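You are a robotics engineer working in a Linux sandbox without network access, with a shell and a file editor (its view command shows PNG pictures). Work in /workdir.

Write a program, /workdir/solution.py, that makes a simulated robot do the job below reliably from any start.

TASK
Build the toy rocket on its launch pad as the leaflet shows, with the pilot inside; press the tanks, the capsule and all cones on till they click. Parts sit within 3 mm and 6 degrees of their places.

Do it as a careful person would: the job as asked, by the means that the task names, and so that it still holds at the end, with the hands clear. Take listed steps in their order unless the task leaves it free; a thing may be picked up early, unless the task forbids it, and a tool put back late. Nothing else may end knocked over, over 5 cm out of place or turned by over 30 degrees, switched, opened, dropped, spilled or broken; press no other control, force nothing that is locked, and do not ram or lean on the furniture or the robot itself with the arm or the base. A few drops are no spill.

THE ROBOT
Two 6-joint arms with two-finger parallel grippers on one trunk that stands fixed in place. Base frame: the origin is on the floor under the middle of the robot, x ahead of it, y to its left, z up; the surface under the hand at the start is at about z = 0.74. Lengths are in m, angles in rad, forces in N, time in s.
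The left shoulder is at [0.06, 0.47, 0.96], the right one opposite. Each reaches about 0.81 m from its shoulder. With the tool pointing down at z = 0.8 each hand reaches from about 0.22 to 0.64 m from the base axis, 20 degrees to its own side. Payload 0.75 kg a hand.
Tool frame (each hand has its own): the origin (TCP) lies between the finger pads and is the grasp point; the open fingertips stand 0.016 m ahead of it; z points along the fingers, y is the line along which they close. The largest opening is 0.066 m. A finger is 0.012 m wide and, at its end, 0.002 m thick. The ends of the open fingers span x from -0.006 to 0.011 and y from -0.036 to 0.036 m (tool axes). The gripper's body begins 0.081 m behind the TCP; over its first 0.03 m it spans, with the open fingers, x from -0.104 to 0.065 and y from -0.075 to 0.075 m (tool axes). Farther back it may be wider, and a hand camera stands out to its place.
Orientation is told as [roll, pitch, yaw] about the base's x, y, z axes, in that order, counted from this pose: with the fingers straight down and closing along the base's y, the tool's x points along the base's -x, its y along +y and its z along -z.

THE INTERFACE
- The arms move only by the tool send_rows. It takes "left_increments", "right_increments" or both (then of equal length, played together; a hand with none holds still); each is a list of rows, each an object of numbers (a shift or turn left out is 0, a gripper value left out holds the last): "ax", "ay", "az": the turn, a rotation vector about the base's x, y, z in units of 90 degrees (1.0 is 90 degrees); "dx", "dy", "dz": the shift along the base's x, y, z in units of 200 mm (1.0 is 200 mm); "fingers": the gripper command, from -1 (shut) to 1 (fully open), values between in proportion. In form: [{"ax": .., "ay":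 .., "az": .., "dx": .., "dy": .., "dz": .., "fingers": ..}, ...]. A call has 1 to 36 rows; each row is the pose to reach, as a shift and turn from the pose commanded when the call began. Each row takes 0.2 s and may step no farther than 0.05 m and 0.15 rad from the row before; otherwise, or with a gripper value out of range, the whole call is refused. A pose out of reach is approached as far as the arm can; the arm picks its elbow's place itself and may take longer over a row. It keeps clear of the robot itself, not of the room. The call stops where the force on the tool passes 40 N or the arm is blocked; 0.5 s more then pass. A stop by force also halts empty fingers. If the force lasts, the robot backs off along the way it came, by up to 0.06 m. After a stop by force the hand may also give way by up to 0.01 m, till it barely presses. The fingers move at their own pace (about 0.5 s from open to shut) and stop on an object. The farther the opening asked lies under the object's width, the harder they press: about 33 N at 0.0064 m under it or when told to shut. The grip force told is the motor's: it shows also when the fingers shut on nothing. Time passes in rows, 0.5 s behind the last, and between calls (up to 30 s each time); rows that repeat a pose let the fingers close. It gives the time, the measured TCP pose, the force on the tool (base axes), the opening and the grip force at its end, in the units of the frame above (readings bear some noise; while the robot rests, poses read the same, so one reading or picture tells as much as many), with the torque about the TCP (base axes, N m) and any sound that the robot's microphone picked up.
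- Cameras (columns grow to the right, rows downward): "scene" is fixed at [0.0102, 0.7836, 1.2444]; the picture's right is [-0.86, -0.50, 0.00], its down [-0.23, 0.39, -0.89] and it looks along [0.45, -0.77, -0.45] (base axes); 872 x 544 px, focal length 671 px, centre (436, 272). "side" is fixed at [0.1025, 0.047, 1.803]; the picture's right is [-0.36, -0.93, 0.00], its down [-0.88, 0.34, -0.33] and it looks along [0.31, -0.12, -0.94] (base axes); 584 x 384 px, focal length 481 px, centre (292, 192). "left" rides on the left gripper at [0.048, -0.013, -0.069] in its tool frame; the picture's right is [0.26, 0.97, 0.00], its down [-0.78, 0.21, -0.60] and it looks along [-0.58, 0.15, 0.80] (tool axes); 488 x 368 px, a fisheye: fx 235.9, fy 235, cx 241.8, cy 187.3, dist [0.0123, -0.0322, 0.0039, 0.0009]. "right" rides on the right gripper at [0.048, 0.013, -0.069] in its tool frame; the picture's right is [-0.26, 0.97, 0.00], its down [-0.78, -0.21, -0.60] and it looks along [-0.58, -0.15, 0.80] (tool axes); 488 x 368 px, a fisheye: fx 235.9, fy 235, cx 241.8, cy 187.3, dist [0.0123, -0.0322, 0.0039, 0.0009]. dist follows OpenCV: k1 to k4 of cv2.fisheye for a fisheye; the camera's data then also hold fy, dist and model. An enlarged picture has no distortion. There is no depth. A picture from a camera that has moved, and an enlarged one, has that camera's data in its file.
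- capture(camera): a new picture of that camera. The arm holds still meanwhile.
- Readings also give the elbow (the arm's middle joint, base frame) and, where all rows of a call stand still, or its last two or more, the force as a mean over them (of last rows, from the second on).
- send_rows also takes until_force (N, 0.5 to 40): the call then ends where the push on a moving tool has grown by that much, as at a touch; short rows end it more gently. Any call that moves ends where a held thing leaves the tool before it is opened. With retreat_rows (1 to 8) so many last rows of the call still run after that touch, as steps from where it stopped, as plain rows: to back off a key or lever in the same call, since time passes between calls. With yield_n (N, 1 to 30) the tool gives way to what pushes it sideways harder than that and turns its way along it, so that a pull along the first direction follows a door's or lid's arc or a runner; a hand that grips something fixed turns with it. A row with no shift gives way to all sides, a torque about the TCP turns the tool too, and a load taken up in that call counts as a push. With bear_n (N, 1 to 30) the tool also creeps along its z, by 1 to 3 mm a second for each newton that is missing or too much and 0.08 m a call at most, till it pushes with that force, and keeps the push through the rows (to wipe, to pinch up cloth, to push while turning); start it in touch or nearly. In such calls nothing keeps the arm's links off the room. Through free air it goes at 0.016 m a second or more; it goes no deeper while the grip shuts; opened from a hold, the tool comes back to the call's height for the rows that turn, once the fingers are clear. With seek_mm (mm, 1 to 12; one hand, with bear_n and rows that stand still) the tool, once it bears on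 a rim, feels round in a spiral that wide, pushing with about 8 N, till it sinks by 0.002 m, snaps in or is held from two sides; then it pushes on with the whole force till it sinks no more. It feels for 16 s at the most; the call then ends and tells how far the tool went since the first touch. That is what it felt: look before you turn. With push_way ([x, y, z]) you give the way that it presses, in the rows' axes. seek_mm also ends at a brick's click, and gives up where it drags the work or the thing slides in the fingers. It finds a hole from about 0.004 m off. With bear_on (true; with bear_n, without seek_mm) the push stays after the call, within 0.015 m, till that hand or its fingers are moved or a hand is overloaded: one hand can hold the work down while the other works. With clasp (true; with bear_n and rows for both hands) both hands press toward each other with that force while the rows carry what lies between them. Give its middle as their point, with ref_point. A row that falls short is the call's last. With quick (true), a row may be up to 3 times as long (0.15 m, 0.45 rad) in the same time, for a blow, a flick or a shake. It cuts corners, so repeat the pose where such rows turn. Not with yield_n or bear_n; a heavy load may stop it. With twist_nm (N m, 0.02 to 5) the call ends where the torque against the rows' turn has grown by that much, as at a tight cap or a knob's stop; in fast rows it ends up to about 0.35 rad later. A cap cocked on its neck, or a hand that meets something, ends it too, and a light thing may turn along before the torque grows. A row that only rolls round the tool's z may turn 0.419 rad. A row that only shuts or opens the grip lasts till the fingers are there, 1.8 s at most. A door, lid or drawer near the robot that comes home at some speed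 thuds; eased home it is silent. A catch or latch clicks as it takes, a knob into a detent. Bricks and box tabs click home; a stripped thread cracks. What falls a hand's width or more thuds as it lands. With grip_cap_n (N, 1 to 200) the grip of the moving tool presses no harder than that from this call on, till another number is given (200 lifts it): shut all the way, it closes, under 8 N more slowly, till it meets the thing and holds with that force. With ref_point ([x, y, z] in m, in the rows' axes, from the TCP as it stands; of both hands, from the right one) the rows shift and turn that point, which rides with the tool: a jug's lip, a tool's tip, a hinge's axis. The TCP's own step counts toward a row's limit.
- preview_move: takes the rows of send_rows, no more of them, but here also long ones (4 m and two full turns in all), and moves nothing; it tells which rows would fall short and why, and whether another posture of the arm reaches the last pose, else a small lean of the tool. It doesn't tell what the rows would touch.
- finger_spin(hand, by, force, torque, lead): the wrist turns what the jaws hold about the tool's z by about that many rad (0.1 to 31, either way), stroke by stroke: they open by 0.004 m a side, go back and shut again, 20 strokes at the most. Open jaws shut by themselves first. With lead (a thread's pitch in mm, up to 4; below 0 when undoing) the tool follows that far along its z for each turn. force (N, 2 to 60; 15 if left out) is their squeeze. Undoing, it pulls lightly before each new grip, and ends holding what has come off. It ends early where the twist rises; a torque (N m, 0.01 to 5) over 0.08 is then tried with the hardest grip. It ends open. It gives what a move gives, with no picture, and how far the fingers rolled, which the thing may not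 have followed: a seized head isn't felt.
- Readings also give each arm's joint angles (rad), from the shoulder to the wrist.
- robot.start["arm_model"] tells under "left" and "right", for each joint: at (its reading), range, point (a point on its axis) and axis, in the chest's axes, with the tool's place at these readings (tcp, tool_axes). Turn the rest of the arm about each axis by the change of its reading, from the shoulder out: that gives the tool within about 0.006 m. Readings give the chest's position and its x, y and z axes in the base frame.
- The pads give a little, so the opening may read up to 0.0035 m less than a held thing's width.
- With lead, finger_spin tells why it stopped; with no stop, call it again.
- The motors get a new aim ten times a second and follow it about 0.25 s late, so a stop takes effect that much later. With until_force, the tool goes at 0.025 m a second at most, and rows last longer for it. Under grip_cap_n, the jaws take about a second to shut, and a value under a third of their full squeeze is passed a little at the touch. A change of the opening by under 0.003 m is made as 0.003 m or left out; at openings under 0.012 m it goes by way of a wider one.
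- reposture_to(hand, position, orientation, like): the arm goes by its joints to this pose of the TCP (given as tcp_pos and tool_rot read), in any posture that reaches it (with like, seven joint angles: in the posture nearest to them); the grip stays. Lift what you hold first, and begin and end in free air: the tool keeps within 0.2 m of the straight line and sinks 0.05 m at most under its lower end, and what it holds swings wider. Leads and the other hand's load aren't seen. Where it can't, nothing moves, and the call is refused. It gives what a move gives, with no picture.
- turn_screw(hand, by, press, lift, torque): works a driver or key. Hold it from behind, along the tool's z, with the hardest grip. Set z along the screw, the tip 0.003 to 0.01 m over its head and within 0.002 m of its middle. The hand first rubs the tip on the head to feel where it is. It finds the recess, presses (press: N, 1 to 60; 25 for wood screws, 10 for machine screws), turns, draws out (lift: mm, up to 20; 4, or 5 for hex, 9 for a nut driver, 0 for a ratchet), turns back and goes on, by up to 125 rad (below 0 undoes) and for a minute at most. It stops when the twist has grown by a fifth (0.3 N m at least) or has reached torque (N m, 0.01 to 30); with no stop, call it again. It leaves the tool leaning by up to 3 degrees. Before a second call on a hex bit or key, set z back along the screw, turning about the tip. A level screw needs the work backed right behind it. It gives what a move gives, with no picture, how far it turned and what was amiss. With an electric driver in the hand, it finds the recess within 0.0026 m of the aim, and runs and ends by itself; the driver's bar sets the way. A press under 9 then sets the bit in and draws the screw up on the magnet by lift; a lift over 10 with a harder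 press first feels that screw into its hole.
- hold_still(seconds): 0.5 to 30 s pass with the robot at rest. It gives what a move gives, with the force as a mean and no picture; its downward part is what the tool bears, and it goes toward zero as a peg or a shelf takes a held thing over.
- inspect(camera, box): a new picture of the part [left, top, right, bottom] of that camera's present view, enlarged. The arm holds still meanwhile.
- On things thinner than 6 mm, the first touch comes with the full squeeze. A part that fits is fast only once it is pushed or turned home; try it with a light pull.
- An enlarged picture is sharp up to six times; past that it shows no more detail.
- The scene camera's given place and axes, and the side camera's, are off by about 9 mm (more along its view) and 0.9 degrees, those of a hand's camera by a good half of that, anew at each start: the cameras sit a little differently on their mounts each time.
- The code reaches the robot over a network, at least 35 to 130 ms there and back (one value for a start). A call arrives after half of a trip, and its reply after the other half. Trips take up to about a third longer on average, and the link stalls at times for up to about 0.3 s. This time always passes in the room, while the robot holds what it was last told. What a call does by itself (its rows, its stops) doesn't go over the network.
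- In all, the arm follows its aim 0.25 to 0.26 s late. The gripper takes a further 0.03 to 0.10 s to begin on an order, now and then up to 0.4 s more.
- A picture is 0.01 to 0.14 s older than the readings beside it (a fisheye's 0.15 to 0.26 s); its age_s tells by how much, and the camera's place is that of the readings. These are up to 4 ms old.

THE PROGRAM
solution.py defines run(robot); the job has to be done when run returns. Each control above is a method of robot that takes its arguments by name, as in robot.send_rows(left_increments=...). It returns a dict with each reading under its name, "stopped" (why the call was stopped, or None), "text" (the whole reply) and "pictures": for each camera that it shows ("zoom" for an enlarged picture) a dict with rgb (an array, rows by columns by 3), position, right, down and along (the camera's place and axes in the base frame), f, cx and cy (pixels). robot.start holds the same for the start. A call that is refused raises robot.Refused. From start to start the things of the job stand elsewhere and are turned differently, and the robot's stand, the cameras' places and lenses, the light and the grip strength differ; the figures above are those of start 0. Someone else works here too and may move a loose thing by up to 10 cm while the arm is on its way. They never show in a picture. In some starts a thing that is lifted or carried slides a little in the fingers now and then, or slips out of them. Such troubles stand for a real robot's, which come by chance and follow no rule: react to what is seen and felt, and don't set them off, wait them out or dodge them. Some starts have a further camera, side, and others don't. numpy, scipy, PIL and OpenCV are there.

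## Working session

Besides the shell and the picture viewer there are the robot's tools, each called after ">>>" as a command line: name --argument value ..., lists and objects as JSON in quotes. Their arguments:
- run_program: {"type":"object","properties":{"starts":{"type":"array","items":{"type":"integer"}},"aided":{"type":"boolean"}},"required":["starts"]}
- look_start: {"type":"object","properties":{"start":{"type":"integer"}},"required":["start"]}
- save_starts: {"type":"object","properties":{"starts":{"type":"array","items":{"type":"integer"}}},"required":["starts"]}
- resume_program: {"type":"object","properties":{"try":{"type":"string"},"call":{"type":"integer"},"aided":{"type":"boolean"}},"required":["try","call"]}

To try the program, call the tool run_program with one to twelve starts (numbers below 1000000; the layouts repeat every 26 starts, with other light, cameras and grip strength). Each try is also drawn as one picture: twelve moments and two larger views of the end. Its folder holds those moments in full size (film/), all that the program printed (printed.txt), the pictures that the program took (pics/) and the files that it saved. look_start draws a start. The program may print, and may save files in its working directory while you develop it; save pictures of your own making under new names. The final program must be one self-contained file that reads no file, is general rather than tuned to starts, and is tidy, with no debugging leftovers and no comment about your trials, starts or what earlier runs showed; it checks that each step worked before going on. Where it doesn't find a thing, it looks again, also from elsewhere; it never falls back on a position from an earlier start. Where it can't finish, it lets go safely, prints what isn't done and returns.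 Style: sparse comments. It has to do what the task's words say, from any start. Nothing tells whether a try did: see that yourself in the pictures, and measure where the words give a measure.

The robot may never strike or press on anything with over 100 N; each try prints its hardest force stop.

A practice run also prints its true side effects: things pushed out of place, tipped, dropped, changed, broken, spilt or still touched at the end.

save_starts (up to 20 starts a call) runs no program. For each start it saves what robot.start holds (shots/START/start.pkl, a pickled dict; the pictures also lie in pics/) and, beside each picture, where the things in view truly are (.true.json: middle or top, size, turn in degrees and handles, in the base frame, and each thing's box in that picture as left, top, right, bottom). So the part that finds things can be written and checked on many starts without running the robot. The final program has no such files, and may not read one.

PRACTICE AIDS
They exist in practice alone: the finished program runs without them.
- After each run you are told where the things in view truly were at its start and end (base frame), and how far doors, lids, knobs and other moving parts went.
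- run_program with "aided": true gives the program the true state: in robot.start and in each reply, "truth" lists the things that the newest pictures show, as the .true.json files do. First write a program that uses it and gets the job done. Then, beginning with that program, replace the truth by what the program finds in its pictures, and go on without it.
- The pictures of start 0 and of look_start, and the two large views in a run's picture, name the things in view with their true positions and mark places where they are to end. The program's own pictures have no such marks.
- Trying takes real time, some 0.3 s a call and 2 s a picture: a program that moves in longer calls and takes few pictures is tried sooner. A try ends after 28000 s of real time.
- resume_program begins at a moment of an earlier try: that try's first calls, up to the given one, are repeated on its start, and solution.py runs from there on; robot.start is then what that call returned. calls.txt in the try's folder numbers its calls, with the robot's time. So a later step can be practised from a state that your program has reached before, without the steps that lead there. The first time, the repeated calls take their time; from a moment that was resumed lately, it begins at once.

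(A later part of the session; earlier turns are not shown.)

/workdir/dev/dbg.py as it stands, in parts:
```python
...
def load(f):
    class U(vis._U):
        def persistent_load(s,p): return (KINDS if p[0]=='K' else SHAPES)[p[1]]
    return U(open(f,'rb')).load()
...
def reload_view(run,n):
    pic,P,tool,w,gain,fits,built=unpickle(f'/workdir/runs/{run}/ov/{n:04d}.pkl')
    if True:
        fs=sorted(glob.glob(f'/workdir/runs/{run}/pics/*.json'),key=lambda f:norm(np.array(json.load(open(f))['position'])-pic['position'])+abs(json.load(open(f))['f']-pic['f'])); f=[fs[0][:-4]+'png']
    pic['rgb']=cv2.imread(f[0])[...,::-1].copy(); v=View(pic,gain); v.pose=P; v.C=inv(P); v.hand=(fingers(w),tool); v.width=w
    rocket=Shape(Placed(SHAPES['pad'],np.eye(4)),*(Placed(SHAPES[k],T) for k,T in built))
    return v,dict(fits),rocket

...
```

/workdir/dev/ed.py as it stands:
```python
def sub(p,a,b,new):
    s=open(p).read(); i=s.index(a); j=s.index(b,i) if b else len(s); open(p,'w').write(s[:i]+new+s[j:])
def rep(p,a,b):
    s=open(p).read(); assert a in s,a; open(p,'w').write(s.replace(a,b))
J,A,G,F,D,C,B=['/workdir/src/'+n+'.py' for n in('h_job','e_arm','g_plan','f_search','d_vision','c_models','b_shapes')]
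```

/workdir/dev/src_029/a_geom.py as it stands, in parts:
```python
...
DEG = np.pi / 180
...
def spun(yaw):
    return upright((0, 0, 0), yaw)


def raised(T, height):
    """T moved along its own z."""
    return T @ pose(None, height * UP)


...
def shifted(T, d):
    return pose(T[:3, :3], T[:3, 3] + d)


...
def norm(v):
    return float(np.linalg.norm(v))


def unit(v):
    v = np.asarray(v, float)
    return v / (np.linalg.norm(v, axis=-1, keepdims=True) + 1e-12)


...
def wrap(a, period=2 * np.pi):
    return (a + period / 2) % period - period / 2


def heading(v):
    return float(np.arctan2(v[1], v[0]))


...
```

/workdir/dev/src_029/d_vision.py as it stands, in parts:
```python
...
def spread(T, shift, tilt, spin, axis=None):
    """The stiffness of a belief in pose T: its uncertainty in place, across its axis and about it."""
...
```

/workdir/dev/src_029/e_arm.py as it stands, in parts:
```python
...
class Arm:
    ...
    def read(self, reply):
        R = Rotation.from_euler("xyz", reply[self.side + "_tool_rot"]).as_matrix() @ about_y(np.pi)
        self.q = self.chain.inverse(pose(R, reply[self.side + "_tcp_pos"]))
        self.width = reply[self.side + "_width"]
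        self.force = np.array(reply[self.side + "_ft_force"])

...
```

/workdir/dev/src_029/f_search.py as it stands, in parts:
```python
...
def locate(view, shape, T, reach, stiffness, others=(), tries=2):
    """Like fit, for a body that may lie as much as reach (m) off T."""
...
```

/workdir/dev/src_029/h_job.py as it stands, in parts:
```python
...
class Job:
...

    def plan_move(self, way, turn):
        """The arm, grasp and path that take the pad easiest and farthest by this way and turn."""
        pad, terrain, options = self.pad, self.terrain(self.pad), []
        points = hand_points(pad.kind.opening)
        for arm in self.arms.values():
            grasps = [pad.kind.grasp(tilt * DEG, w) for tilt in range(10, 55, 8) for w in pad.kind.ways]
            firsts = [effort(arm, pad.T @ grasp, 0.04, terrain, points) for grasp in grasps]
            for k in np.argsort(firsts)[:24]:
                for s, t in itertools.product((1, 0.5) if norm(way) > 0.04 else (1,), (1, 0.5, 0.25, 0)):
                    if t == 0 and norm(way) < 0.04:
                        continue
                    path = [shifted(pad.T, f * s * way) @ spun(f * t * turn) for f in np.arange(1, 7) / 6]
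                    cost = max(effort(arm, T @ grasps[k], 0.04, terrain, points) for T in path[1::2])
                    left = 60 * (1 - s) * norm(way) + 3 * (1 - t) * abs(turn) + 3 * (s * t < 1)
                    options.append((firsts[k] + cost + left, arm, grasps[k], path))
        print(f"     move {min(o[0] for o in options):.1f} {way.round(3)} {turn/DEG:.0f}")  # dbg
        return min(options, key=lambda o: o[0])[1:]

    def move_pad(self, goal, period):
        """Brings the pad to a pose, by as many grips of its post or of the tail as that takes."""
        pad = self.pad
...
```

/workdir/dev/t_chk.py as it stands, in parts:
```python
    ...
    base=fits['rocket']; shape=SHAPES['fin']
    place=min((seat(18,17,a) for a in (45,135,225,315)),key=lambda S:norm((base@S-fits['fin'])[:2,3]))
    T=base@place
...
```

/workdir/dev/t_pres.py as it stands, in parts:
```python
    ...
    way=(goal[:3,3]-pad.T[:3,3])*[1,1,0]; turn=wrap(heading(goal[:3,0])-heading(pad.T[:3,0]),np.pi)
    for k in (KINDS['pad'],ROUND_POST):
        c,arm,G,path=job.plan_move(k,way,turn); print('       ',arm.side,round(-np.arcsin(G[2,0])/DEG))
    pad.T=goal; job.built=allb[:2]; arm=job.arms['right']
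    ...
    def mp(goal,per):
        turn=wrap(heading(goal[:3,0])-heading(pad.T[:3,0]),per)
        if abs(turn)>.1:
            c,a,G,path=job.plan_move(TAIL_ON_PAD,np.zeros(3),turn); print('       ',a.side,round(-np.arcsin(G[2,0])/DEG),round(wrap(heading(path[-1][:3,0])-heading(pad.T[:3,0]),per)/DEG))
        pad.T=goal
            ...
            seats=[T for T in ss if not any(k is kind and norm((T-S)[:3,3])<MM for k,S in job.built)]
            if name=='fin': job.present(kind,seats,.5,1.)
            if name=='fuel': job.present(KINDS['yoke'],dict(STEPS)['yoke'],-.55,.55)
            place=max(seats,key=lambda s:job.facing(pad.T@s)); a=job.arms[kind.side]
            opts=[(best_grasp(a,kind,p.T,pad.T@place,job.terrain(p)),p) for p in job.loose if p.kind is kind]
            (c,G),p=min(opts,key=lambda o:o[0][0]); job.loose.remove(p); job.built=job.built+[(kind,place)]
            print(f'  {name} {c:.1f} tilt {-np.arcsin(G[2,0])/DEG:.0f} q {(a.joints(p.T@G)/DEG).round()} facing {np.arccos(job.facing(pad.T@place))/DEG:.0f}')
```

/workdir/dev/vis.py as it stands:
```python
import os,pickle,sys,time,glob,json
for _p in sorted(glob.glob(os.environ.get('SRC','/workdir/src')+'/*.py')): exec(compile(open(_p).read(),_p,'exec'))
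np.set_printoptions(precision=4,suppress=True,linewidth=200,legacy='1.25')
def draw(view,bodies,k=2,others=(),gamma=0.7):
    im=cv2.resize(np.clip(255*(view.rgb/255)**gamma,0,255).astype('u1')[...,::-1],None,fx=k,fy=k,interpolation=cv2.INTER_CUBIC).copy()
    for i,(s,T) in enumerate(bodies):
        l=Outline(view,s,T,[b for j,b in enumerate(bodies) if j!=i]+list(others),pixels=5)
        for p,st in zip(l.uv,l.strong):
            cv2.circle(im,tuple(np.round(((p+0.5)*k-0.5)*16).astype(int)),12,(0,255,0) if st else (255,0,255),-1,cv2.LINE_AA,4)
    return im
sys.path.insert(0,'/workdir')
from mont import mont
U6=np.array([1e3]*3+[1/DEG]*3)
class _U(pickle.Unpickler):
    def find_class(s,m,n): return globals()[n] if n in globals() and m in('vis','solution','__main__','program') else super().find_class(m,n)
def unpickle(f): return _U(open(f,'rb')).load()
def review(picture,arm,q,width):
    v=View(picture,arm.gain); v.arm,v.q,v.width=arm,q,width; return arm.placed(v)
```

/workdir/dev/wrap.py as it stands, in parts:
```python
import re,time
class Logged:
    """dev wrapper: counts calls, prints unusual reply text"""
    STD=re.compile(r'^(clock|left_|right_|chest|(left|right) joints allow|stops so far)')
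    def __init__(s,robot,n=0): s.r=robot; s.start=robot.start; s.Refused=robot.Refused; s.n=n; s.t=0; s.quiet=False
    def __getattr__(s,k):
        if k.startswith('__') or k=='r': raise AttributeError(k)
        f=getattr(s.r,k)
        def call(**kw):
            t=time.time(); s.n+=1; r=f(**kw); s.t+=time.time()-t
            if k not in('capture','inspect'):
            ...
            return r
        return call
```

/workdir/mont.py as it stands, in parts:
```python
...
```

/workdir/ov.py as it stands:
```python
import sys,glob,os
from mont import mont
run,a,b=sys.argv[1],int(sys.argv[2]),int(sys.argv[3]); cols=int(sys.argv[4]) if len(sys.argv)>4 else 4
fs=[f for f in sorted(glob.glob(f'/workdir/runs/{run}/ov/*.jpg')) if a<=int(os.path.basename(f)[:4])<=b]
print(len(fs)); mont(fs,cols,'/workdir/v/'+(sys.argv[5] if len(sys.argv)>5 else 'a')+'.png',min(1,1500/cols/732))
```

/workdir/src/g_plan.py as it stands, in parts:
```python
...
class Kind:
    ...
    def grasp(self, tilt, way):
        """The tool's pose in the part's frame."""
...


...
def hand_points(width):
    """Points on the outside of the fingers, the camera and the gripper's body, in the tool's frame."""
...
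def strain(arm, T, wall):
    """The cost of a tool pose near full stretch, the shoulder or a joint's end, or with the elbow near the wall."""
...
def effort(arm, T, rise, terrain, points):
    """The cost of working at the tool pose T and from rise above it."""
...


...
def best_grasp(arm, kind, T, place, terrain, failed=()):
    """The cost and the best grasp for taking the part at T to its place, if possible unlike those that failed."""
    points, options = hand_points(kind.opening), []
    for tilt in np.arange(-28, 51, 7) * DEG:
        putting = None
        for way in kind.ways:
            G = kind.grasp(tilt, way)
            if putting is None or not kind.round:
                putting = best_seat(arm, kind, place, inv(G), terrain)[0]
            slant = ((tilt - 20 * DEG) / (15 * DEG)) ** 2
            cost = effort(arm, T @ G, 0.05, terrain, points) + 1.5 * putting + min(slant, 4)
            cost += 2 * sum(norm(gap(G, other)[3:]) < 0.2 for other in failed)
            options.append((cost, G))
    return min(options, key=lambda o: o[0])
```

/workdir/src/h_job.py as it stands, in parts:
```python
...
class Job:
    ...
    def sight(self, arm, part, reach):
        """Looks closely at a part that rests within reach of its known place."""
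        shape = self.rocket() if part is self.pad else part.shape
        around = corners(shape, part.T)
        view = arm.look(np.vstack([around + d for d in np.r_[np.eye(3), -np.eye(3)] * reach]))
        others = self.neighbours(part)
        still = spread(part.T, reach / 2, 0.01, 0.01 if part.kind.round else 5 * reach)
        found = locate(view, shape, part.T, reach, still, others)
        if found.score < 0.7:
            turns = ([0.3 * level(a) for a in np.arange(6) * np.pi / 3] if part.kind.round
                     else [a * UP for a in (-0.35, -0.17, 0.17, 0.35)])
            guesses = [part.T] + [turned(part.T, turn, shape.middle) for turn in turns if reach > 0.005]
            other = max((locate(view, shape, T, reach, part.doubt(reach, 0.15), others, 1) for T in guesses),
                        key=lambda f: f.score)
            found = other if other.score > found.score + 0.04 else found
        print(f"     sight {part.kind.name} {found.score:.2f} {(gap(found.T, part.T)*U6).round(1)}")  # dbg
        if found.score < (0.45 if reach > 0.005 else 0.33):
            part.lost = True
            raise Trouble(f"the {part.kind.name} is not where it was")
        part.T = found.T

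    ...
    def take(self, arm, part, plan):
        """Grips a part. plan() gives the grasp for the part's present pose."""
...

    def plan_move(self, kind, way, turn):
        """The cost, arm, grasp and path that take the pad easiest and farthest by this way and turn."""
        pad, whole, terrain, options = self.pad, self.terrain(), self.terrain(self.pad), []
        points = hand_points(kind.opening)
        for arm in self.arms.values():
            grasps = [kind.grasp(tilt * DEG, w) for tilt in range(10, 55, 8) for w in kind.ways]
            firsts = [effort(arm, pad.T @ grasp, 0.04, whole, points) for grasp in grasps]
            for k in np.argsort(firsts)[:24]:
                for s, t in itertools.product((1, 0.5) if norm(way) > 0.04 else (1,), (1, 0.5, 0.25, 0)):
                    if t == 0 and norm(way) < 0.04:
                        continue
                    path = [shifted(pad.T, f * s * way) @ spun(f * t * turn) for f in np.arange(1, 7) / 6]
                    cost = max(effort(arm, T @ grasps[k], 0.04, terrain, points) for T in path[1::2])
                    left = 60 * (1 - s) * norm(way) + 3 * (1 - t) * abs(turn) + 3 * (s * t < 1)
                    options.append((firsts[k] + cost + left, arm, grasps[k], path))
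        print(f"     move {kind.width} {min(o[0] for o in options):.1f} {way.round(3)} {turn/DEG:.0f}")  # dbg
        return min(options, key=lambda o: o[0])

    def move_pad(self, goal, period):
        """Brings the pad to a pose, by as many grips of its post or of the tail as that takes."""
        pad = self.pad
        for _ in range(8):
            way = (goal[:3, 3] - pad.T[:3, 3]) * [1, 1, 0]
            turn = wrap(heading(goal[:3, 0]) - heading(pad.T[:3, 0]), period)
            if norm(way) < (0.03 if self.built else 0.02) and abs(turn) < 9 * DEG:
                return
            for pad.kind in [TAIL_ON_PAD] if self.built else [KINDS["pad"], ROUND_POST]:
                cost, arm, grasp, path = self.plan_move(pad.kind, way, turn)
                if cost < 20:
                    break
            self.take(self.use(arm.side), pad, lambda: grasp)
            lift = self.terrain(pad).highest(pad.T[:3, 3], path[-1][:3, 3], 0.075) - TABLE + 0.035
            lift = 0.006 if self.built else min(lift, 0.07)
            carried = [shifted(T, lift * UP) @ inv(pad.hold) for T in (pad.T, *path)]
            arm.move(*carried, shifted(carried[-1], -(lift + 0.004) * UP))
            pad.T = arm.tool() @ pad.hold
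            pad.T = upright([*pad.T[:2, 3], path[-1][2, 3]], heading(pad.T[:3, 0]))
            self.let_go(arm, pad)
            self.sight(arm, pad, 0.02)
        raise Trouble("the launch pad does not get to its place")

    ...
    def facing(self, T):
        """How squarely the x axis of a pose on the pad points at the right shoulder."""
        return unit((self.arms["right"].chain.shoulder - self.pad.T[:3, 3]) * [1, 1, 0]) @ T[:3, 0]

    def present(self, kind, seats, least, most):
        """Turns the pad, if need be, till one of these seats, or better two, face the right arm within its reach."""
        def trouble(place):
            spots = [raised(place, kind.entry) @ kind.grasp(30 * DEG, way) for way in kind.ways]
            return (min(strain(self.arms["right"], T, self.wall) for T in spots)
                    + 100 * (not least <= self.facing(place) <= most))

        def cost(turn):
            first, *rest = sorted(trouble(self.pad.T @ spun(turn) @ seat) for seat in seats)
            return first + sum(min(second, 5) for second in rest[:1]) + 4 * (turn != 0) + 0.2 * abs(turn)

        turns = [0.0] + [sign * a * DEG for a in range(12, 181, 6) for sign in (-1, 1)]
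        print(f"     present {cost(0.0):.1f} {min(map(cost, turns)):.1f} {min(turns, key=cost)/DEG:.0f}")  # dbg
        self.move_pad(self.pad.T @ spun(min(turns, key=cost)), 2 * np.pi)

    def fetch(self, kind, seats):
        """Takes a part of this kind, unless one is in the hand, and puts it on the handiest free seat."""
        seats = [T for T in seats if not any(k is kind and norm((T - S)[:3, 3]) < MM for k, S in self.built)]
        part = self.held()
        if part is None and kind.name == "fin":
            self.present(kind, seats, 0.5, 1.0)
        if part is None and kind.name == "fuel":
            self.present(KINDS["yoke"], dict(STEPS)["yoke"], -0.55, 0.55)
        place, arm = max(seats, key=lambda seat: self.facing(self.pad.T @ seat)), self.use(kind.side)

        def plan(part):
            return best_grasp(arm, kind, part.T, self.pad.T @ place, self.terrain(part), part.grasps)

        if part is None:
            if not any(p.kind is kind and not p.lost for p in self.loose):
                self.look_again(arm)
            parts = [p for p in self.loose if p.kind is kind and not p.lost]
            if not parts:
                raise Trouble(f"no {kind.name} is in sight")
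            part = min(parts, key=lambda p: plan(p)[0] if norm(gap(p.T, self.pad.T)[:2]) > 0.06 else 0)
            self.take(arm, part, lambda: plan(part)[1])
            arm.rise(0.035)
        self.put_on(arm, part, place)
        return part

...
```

```bash
cd /workdir/dev; cat > /tmp/x.py <<'E'
from ed import *
sub(J,'    def plan_move(self','    def move_pad','''    def plan_move(self, way, turn):
        """The arm, hold, grasp and path that take the pad easiest and farthest by this way and turn."""
        pad, whole, terrain, options = self.pad, self.terrain(), self.terrain(self.pad), []
        kinds = [TAIL_ON_PAD] if self.built else [KINDS["pad"], ROUND_POST]
        for arm, kind in itertools.product(self.arms.values(), kinds):
            points = hand_points(kind.opening)
            grasps = [kind.grasp(tilt * DEG, w) for tilt in range(10, 55, 8) for w in kind.ways]
            firsts = [effort(arm, pad.T @ grasp, 0.04, whole, points) + 6 * (kind is ROUND_POST) for grasp in grasps]
            for k in np.argsort(firsts)[:24]:
                for s, t in itertools.product((1, 0.5) if norm(way) > 0.04 else (1,), (1, 0.5, 0.25, 0)):
                    if t == 0 and norm(way) < 0.04:
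                        continue
                    path = [shifted(pad.T, f * s * way) @ spun(f * t * turn) for f in np.arange(1, 7) / 6]
                    cost = max(effort(arm, T @ grasps[k], 0.04, terrain, points) for T in path[1::2])
                    left = 60 * (1 - s) * norm(way) + 3 * (1 - t) * abs(turn) + 3 * (s * t < 1)
                    options.append((firsts[k] + cost + left, arm, kind, grasps[k], path))
        print(f"     move {min(o[0] for o in options):.1f} {way.round(3)} {turn/DEG:.0f} {min(options, key=lambda o: o[0])[2].width:.3f}")  # dbg
        return min(options, key=lambda o: o[0])[1:]

''')
sub(J,'            for pad.kind in','            self.take(self.use','''            arm, pad.kind, grasp, path = self.plan_move(way, turn)
''')
sub(J,'        def trouble(place)','        turns = [0.0]','''        arm, grasps = self.arms["right"], [kind.grasp(30 * DEG, way) for way in kind.ways]
        taking = [min((strain(arm, p.T @ G, self.wall) for p in self.loose if p.kind is kind), default=0) for G in grasps]

        def putting(place):
            costs = [strain(arm, raised(place @ spun(yaw), kind.entry) @ G, self.wall) + first - min(taking)
                     for G, first in zip(grasps, taking) for yaw in kind.yaws]
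            return min(costs) + 100 * (not least <= self.facing(place) <= most)

        def cost(turn):
            first, *rest = sorted(putting(self.pad.T @ spun(turn) @ seat) for seat in seats)
            return first + sum(min(second, 4) for second in rest[:1]) + 4 * (turn != 0) + 0.2 * abs(turn)

''')
E
PYTHONPATH=. python /tmp/x.py; python - <<'E'
s=open('t_pres.py').read()
s=s.replace("""    for k in (KINDS['pad'],ROUND_POST):
        c,arm,G,path=job.plan_move(k,way,turn);""","""    if 1:
        arm,k,G,path=job.plan_move(way,turn);""").replace("c,a,G,path=job.plan_move(TAIL_ON_PAD,","a,k,G,path=job.plan_move(")
open('t_pres.py','w').write(s)
E
time python t_pres.py 029_start25 029_start23 029_start27 029_start0 029_start34 | cut -c1-110
```

```text
===== 029_start25 [0.578 0.105] [0.441 0.054] -0.472
     move 5.3 [-0.137 -0.051  0.   ] 17 0.016
        left 26
     present 5.6 5.6 0
  fin 18.6 tilt 42 q [ 26.  50.  72.  48.  55. -95.] facing 45
     present 6.9 6.9 0
  fin 19.3 tilt 35 q [ 31.  41.  86.  44.  46. -88.] facing 45
     present 319.7 8.5 -126
     move 10.4 [0. 0. 0.] -126 0.052
        left 18 -126
  fin 17.8 tilt 21 q [ 20.  43.  79.  24.  57. -85.] facing 9
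     present 206.2 4.3 -90
     move 5.4 [0. 0. 0.] -90 0.052
        left 18 -90
  fin 18.2 tilt 21 q [ 23.  34.  94.  25.  49. -83.] facing 9
     present 102.9 8.9 -174
     move 13.0 [0. 0. 0.] -174 0.052
        left 18 -87
  fuel 0.5 tilt 14 q [-21.  29. 109.  12.  32. -48.] facing 60
  booster 2.3 tilt 35 q [20. 40. 72. -9. 36. 12.] facing 60
  booster 11.7 tilt 49 q [ 36.  53.  55. -14.  27.  18.] facing 60
  yoke 8.2 tilt 42 q [ 21.  53.  72.  52.  36. -80.] facing 60
  cone 3.7 tilt 35 q [ 21.  48.  78. -35.  35.  82.] facing 60
  cone 7.2 tilt 42 q [ 40.  44.  93. -50.  65. 133.] facing 60
===== 029_start23 [0.576 0.1  ] [0.429 0.033] -0.484
     move 10.0 [-0.147 -0.067  0.   ] 65 0.016
        left 34
     present 0.9 0.9 0
  fin 17.4 tilt 28 q [ 29.  45.  77.  35.  46. -82.] facing 45
     present 4.5 4.5 0
  fin 17.4 tilt 28 q [ 33.  37.  91.  37.  39. -82.] facing 45
     present 277.0 5.5 -180
     move 13.5 [0. 0. 0.] -180 0.052
        left 26 -90
  fin 20.7 tilt 21 q [ 19.  38.  88.  27.  48. -86.] facing 45
     present 0.5 0.5 0
  fin 20.8 tilt 21 q [ 21.  31. 100.  27.  43. -88.] facing 45
     present 12.7 4.5 -30
     move 5.3 [0. 0. 0.] -30 0.052
        left 18 -30
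  fuel 0.6 tilt 14 q [-24.  29. 109.  19.  35. -71.] facing 120
  booster 4.3 tilt 35 q [ 25.  39.  75. -32.  41.  61.] facing 120
  booster 6.0 tilt 42 q [35. 48. 60. -6. 26. 11.] facing 120
  yoke 6.3 tilt 35 q [ 21.  49.  77.  42.  31. -69.] facing 120
  cone 5.2 tilt 35 q [ 31.  45.  87. -49.  38.  99.] facing 120
  cone 4.4 tilt 28 q [ 31.  48.  78. -24.  69. 134.] facing 120
===== 029_start27 [0.601 0.031] [ 0.426 -0.006] -0.586
     move 26.9 [-0.175 -0.037  0.   ] 45 0.022
        left 42
     present 1.0 1.0 0
  fin 17.3 tilt 21 q [ 27.  42.  80.  21.  47. -70.] facing 45
     present 4.5 4.5 0
  fin 17.4 tilt 21 q [ 29.  35.  94.  27.  41. -74.] facing 45
     present 227.7 5.5 -168
     move 14.6 [0. 0. 0.] -168 0.052
        left 26 -84
  fin 17.4 tilt 28 q [  10.   34.   99.   38.   44. -101.] facing 33
     present 0.6 0.6 0
  fin 17.7 tilt 28 q [  13.   27.  111.   40.   39. -101.] facing 57
     present 6.9 4.3 -42
     move 5.2 [0. 0. 0.] -42 0.052
        right 18 -42
  fuel 0.4 tilt 21 q [-26.  35.  98. -28.  35.  68.] facing 120
  booster 1.9 tilt 28 q [ 14.  33.  83. -12.  35.  23.] facing 120
  booster 3.6 tilt 35 q [28. 46. 61.  1. 36. -2.] facing 120
  yoke 4.8 tilt 21 q [ 18.  48.  74.  17.  42. -46.] facing 120
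  cone 3.6 tilt 28 q [ 27.  51.  71.  24.  34. -49.] facing 120
  cone 3.4 tilt 21 q [  -1.   30.  114.   34.   34. -104.] facing 120
===== 029_start0 [ 0.462 -0.068] [ 0.39  -0.021] -0.638
     move 4.1 [-0.072  0.047  0.   ] 45 0.016
        right 18
     present 1.1 1.1 0
  fin 17.9 tilt 21 q [  19.   29.  107.   28.   49. -109.] facing 45
     present 4.6 4.6 0
  fin 18.0 tilt 21 q [  20.   21.  121.   31.   42. -110.] facing 45
     present 187.0 5.7 168
     move 11.1 [0. 0. 0.] 168 0.052
        right 10 168
  fin 27.0 tilt 14 q [   7.   19.  122.   14.   41. -109.] facing 33
     present 0.7 0.7 0
  fin 27.5 tilt 14 q [   6.   27.  108.   16.   49. -112.] facing 57
     present 0.5 0.5 0
  fuel 0.6 tilt 21 q [-35.  29. 112. -31.  35.  83.] facing 102
  booster 1.3 tilt 21 q [29. 31. 85. -1. 45. -5.] facing 102
  booster 1.5 tilt 21 q [ 9. 27. 92. -7. 41.  9.] facing 102
  yoke 5.9 tilt 28 q [  9.  38.  98.  38.  42. -99.] facing 102
  cone 2.5 tilt 14 q [ 30.  36.  99.   4.  33. -24.] facing 102
  cone 3.7 tilt 21 q [  35.   23.  126.   15.   34. -134.] facing 102
===== 029_start34 [0.524 0.007] [ 0.432 -0.021] -0.583
     move 14.6 [-0.092 -0.028  0.   ] 55 0.022
        left 34
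     present 1.0 1.0 0
  fin 17.4 tilt 21 q [ 26.  42.  79.  23.  50. -78.] facing 45
     present 4.5 4.5 0
  fin 17.5 tilt 21 q [ 29.  34.  95.  26.  40. -79.] facing 45
     present 217.2 5.6 -168
     move 14.9 [0. 0. 0.] -168 0.052
        left 26 -42
  fin 17.3 tilt 21 q [ 12.  36.  92.  26.  48. -95.] facing 33
     present 0.6 0.6 0
  fin 17.7 tilt 21 q [ 14.  29. 105.  29.  43. -97.] facing 57
     present 4.5 4.4 -42
     move 5.1 [0. 0. 0.] -42 0.052
        right 18 -42
  fuel 1.2 tilt 28 q [ -43.   34.  103.   42.   42. -101.] facing 120
  booster 1.8 tilt 28 q [12. 35. 79.  2. 35. -5.] facing 120
  booster 4.4 tilt 35 q [29. 47. 60.  0. 36. -2.] facing 120
  yoke 4.8 tilt 21 q [ 18.  49.  70.  19.  44. -54.] facing 120
  cone 4.3 tilt 28 q [ 47.  32. 113. -48.  36. 115.] facing 120
  cone 4.6 tilt 14 q [  18.   35.  100.    8.   56. -153.] facing 120
real	0m21.917s
user	0m21.633s
sys	0m0.108s
```

```bash
cd /workdir/dev; cat > /tmp/x.py <<'E'
from ed import *
rep(J,'''        """How squarely the x axis of a pose on the pad points at the right shoulder."""
        return unit((self.arms["right"].chain.shoulder - self.pad.T[:3, 3]) * [1, 1, 0]) @ T[:3, 0]
''','''        """The angle by which the x axis of a pose on the pad points past the right shoulder."""
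        return abs(wrap(heading(self.arms["right"].chain.shoulder - self.pad.T[:3, 3]) - heading(T[:3, 0]), 2 * np.pi))
''')
rep(J,'seats, least, most):','seats, best, leeway):')
rep(J,'''            return min(costs) + 100 * (not least <= self.facing(place) <= most)
''','''            askew = abs(self.facing(place) - best) / leeway
            return min(costs) + 2 * askew ** 2 + 100 * (askew > 1)
''')
rep(J,'min(second, 4) for second in rest[:1]) + 4 * (turn != 0) + 0.2 * abs(turn)','min(second, 6) for second in rest[:1]) + 6 * (turn != 0) + 0.05 * abs(turn)')
rep(J,'seats, 0.5, 1.0)','seats, 0.0, 60 * DEG)')
rep(J,'-0.55, 0.55)','90 * DEG, 40 * DEG)')
rep(J,'place, arm = max(seats, key=lambda seat','place, arm = min(seats, key=lambda seat')
E
PYTHONPATH=. python /tmp/x.py; python - <<'E'
s=open('t_pres.py').read()
s=s.replace("seats,.5,1.)","seats,0,60*DEG)").replace("-.55,.55","90*DEG,40*DEG").replace("place=max(","place=min(").replace("np.arccos(job.facing(pad.T@place))","job.facing(pad.T@place)")
open('t_pres.py','w').write(s)
E
time python t_pres.py 029_start25 029_start23 029_start27 029_start0 029_start34 | grep -E "==|present|yoke|booster|fin"| cut -c1-110; grep -n "def wrap" -A3 ../src/a_geom.py
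```

```text
===== 029_start25 [0.578 0.105] [0.441 0.054] -0.472
     present 7.9 7.9 0
  fin 18.6 tilt 42 q [ 26.  50.  72.  48.  55. -95.] facing 45
     present 10.0 10.0 0
  fin 19.3 tilt 35 q [ 31.  41.  86.  44.  46. -88.] facing 45
     present 331.8 12.1 -132
  fin 25.5 tilt 21 q [ 20.  43.  79.  24.  57. -85.] facing 3
     present 194.0 6.1 -90
  fin 25.9 tilt 21 q [ 23.  34.  94.  25.  49. -83.] facing 3
     present 104.1 10.6 -174
  booster 2.2 tilt 35 q [20. 40. 72. -9. 36. 12.] facing 54
  booster 12.1 tilt 49 q [ 36.  53.  55. -14.  27.  18.] facing 54
  yoke 8.2 tilt 35 q [ 22.  54.  66.  35.  41. -63.] facing 54
===== 029_start23 [0.576 0.1  ] [0.429 0.033] -0.484
     present 3.1 3.1 0
  fin 17.4 tilt 28 q [ 29.  45.  77.  35.  46. -82.] facing 45
     present 7.5 7.5 0
  fin 17.4 tilt 28 q [ 33.  37.  91.  37.  39. -82.] facing 45
     present 289.1 9.3 -180
  fin 20.7 tilt 21 q [ 19.  38.  88.  27.  48. -86.] facing 45
     present 1.5 1.5 0
  fin 20.7 tilt 21 q [ 21.  31. 100.  27.  43. -88.] facing 45
     present 12.7 7.6 -30
  booster 4.3 tilt 35 q [ 25.  39.  75. -32.  41.  61.] facing 120
  booster 6.0 tilt 42 q [35. 48. 60. -6. 26. 11.] facing 120
  yoke 6.3 tilt 35 q [ 21.  49.  77.  42.  31. -69.] facing 120
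===== 029_start27 [0.601 0.031] [ 0.426 -0.006] -0.586
     present 3.2 3.2 0
  fin 17.3 tilt 21 q [ 27.  42.  80.  21.  47. -70.] facing 45
     present 7.7 7.7 0
  fin 17.4 tilt 21 q [ 29.  35.  94.  27.  41. -74.] facing 45
     present 239.8 9.4 -180
  fin 17.6 tilt 21 q [ 16.  27. 109.  28.  39. -88.] facing 45
     present 1.6 1.6 0
  fin 17.6 tilt 21 q [ 13.  33.  97.  27.  44. -90.] facing 45
     present 1.7 1.7 0
  booster 1.6 tilt 21 q [12. 36. 75.  0. 45. -3.] facing 90
  booster 4.3 tilt 35 q [28. 46. 61.  1. 36. -2.] facing 90
  yoke 9.0 tilt 35 q [ 15.  45.  85.  45.  29. -74.] facing 90
===== 029_start0 [ 0.462 -0.068] [ 0.39  -0.021] -0.638
     present 3.4 3.4 0
  fin 17.9 tilt 21 q [  19.   29.  107.   28.   49. -109.] facing 45
     present 7.7 7.7 0
  fin 18.0 tilt 21 q [  20.   21.  121.   31.   42. -110.] facing 45
     present 199.1 9.5 -180
  fin 18.1 tilt 28 q [  -1.   30.  106.   30.   57. -128.] facing 45
     present 1.7 1.7 0
  fin 18.1 tilt 21 q [   2.   20.  121.   24.   45. -120.] facing 45
     present 0.6 0.6 0
  booster 1.6 tilt 21 q [29. 31. 85. -1. 45. -5.] facing 90
  booster 1.6 tilt 21 q [ 9. 27. 92. -7. 41.  9.] facing 90
  yoke 5.3 tilt 21 q [ 27.  39.  93. -31.  46.  90.] facing 90
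===== 029_start34 [0.524 0.007] [ 0.432 -0.021] -0.583
     present 3.3 3.3 0
  fin 17.4 tilt 21 q [ 26.  42.  79.  23.  50. -78.] facing 45
     present 7.6 7.6 0
  fin 17.5 tilt 21 q [ 29.  34.  95.  26.  40. -79.] facing 45
     present 229.3 9.4 -180
  fin 17.7 tilt 21 q [ 12.  36.  92.  26.  48. -95.] facing 45
     present 1.6 1.6 0
  fin 17.7 tilt 21 q [ 14.  29. 105.  29.  43. -97.] facing 45
     present 0.9 0.9 0
  booster 1.8 tilt 21 q [12. 39. 70.  0. 48. -4.] facing 90
  booster 5.0 tilt 35 q [29. 47. 60.  0. 36. -2.] facing 90
  yoke 7.3 tilt 35 q [ 14.  46.  82.  45.  33. -80.] facing 90
84:def wrap(a, period=2 * np.pi):
85-    return (a + period / 2) % period - period / 2
86-
87-
real	0m20.171s
user	0m20.182s
sys	0m0.102s
```

```bash
cd /workdir; python ov.py 029_start25 124 130 3 a; python ov.py 029_start25 238 250 3 b; python - <<'E'
import cv2,numpy as np
a=cv2.imread('v/a.png');b=cv2.imread('v/b.png');print(a.shape,b.shape)
w=max(a.shape[1],b.shape[1]); cv2.imwrite('v/a.png',np.vstack([np.pad(x,((0,0),(0,w-x.shape[1]),(0,0))) for x in(a,b)]))
E
```

```text
3
3
(500, 1500, 3) (500, 1500, 3)
```

View /workdir/v/a.png

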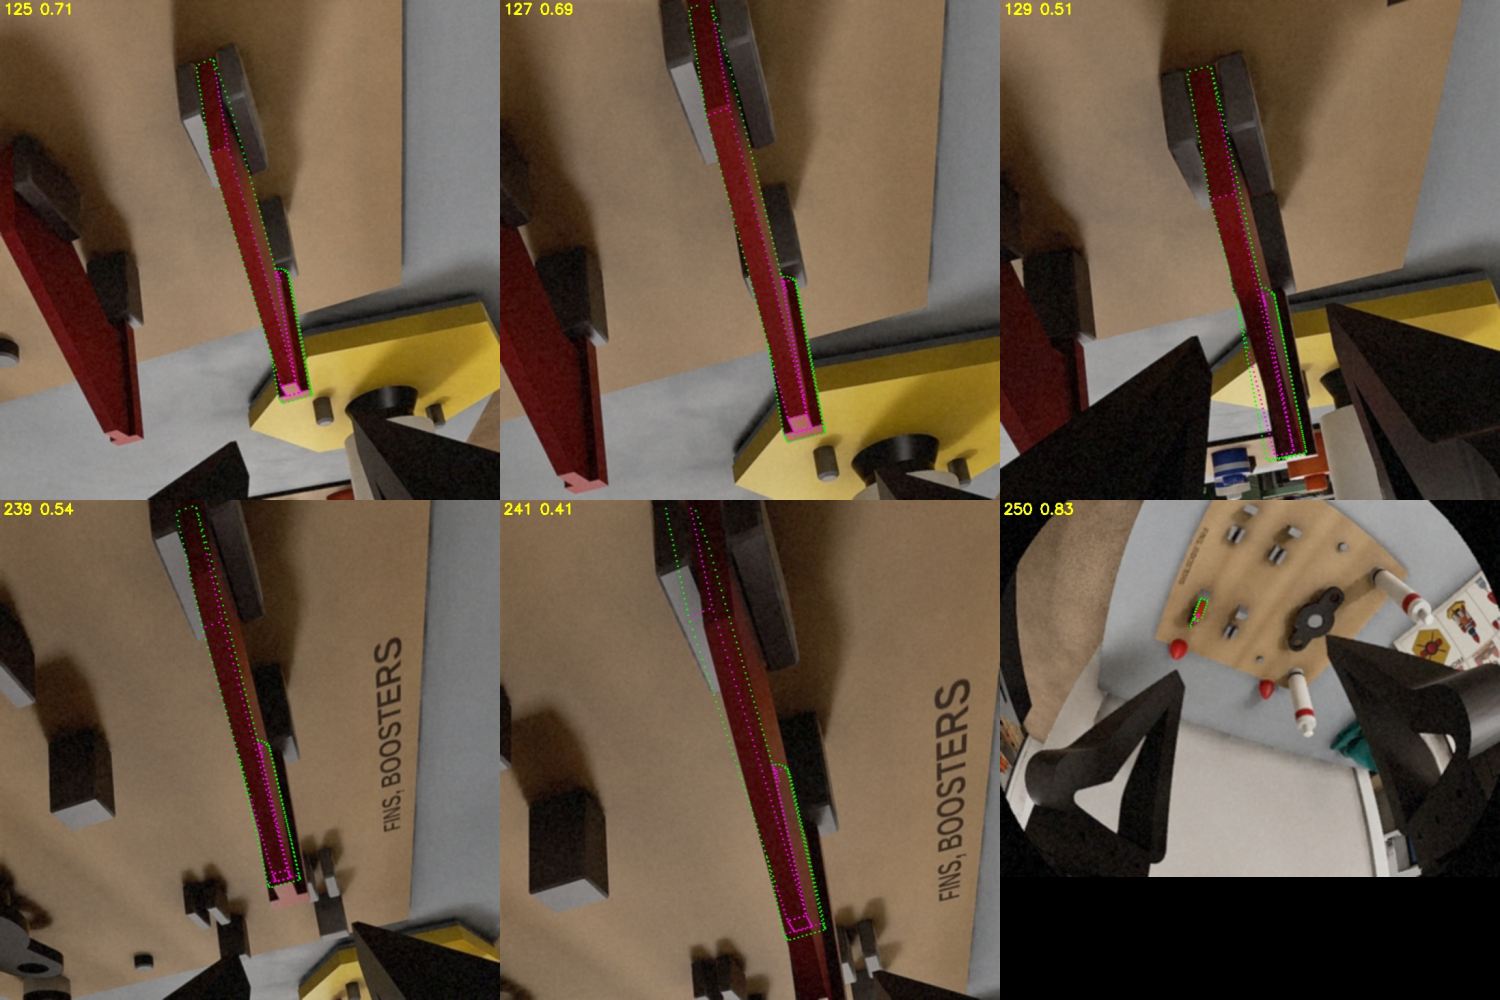

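```bash
cd /workdir/dev; cat t_sight.py; cat > /tmp/t.py <<'E'
from dbg import *
job=load('/workdir/runs/029_start25/ck_237.pkl'); p=[p for p in job.loose if p.kind.name=='fin'][0]
v,fits,_=reload_view('029_start25',239)
still=spread(p.T,0.0125,0.01,0.125)
for name,f in [('loc',locate(v,p.shape,p.T,0.025,still)),('T',fit(v,p.shape,p.T,still))]+[(f'x{d}',fit(v,p.shape,shifted(p.T,d*MM*p.T[:3,0]),still)) for d in(-8,-4,4,8)]+[('loc4',locate(v,p.shape,p.T,0.025,still,(),4))]:
    print(name,round(f.score,2),(gap(f.T,p.T)*U6).round(1))
E
PYTHONPATH=. python /tmp/t.py
```

```text
from dbg import *
fit0=vis.fit.__globals__['_fit']; vis.fit=fit0
kind=sys.argv[2]; rng=np.random.default_rng(0); rows=[]
for d in sorted(glob.glob(f'/workdir/runs/{sys.argv[1]}*')):
    run=os.path.basename(d)
    for p in sorted(glob.glob(d+'/ov/*.pkl')):
        n=int(p[-8:-4])
        if n<40: continue
        rec=unpickle(p); fits=dict(rec[5])
        if list(fits)!=[kind]: continue
        v,f,_=reload_view(run,n); T0=f[kind]; S=SHAPES[kind]
        if kind=='fin':
            ray=unit(apply(T0,S.middle)-v.pose[:3,3]); T0=shifted(T0,ray*(0.746-T0[2,3])/ray[2])
        out=[]
        for k in range(4):
            T=shifted(T0,rng.normal(size=3)*[0.004,0.004,0.003]); reach=0.02
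            r=locate(v,S,T,reach,spread(T,reach/2,0.01,0.01 if KINDS[kind].round else 5*reach))
            out.append([r.score,*((r.T@[*KINDS[kind].grip,1])[:3]-apply(T0,KINDS[kind].grip))*1e3])
        out=np.array(out); rows.append(out)
R=np.array(rows); best=R[np.arange(len(R)),R[:,:,0].argmax(1)]
dev=np.linalg.norm(R[:,:,1:]-best[:,None,1:],axis=2)
print(kind,len(R),'score',np.percentile(best[:,0],[0,10,50]).round(2),'dz',np.percentile(best[:,3],[0,10,50,90,100]).round(1),'dev>1.5:',(dev>1.5).mean().round(3),'>3:',(dev>3).mean().round(3))Traceback (most recent call last):
  File "/tmp/t.py", line 1, in <module>
    from dbg import *
  File "/workdir/dev/dbg.py", line 2, in <module>
    import vis
  File "/workdir/dev/vis.py", line 2, in <module>
    for _p in sorted(glob.glob(os.environ.get('SRC','/workdir/src')+'/*.py')): exec(compile(open(_p).read(),_p,'exec'))
                                                                               ~~~~^^^^^^^^^^^^^^^^^^^^^^^^^^^^^^^^^^^^
  File "/workdir/src/a_geom.py", line 3, in <module>
    import cv2
ModuleNotFoundError: No module named 'cv2'
```

```bash
cd /workdir/dev; PYTHONPATH=.:$PYTHONPATH python /tmp/t.py
```

```text
loc 0.53 [  6.5   2.2 -14.7  -0.8  -1.4  -1.4]
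T 0.43 [ 1.  -2.5  1.6  0.5  1.7  1.7]
x-8 0.41 [1.6 7.  1.2 0.8 1.  1.1]
x-4 0.45 [0.7 1.4 4.  0.6 1.9 2.2]
x4 0.5 [ 1.  -8.7  5.2  0.6  0.9  0.9]
x8 0.47 [  1.  -10.2   3.8   0.3   0.9   1. ]
loc4 0.51 [ 6.2  5.5  1.2 -0.7 -1.9 -2.4]
```

```bash
cd /workdir/dev; cat > /tmp/x.py <<'E'
from ed import *
rep(J,'''            found = other if other.score > found.score + 0.04 else found
''','''            found = other if other.score > found.score + 0.04 else found
        sunk = part.T[2, 3] - found.T[2, 3]
        if abs(sunk) > 0.006:
            other = locate(view, shape, shifted(found.T, sunk * UP), 0.003, still, others, 1)
            found = max(found, other, key=lambda f: f.score - 5 * abs(part.T[2, 3] - f.T[2, 3]))
''')
rep(G,'''    for tilt in np.arange(-28, 51, 7) * DEG:
''','''    for tilt in np.arange(-28, 36 if kind.name == "fin" else 50, 7) * DEG:
''')
rep(J,'heading(T[:3, 0]), 2 * np.pi))','heading(T[:3, 0])))')
E
PYTHONPATH=. python /tmp/x.py; cat >> /tmp/t.py <<'E'
found=locate(v,p.shape,p.T,0.025,still); sunk=p.T[2,3]-found.T[2,3]
f=locate(v,p.shape,shifted(found.T,sunk*UP),.003,still,(),1);print(round(f.score,2),(gap(f.T,p.T)*U6).round(1))
E
PYTHONPATH=.:$PYTHONPATH python /tmp/t.py | tail -1; cd ..; cp dev/main.py solution.py
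```

```text
0.49 [ 6.2  1.1  0.9 -1.9 -2.4 -2.3]
```

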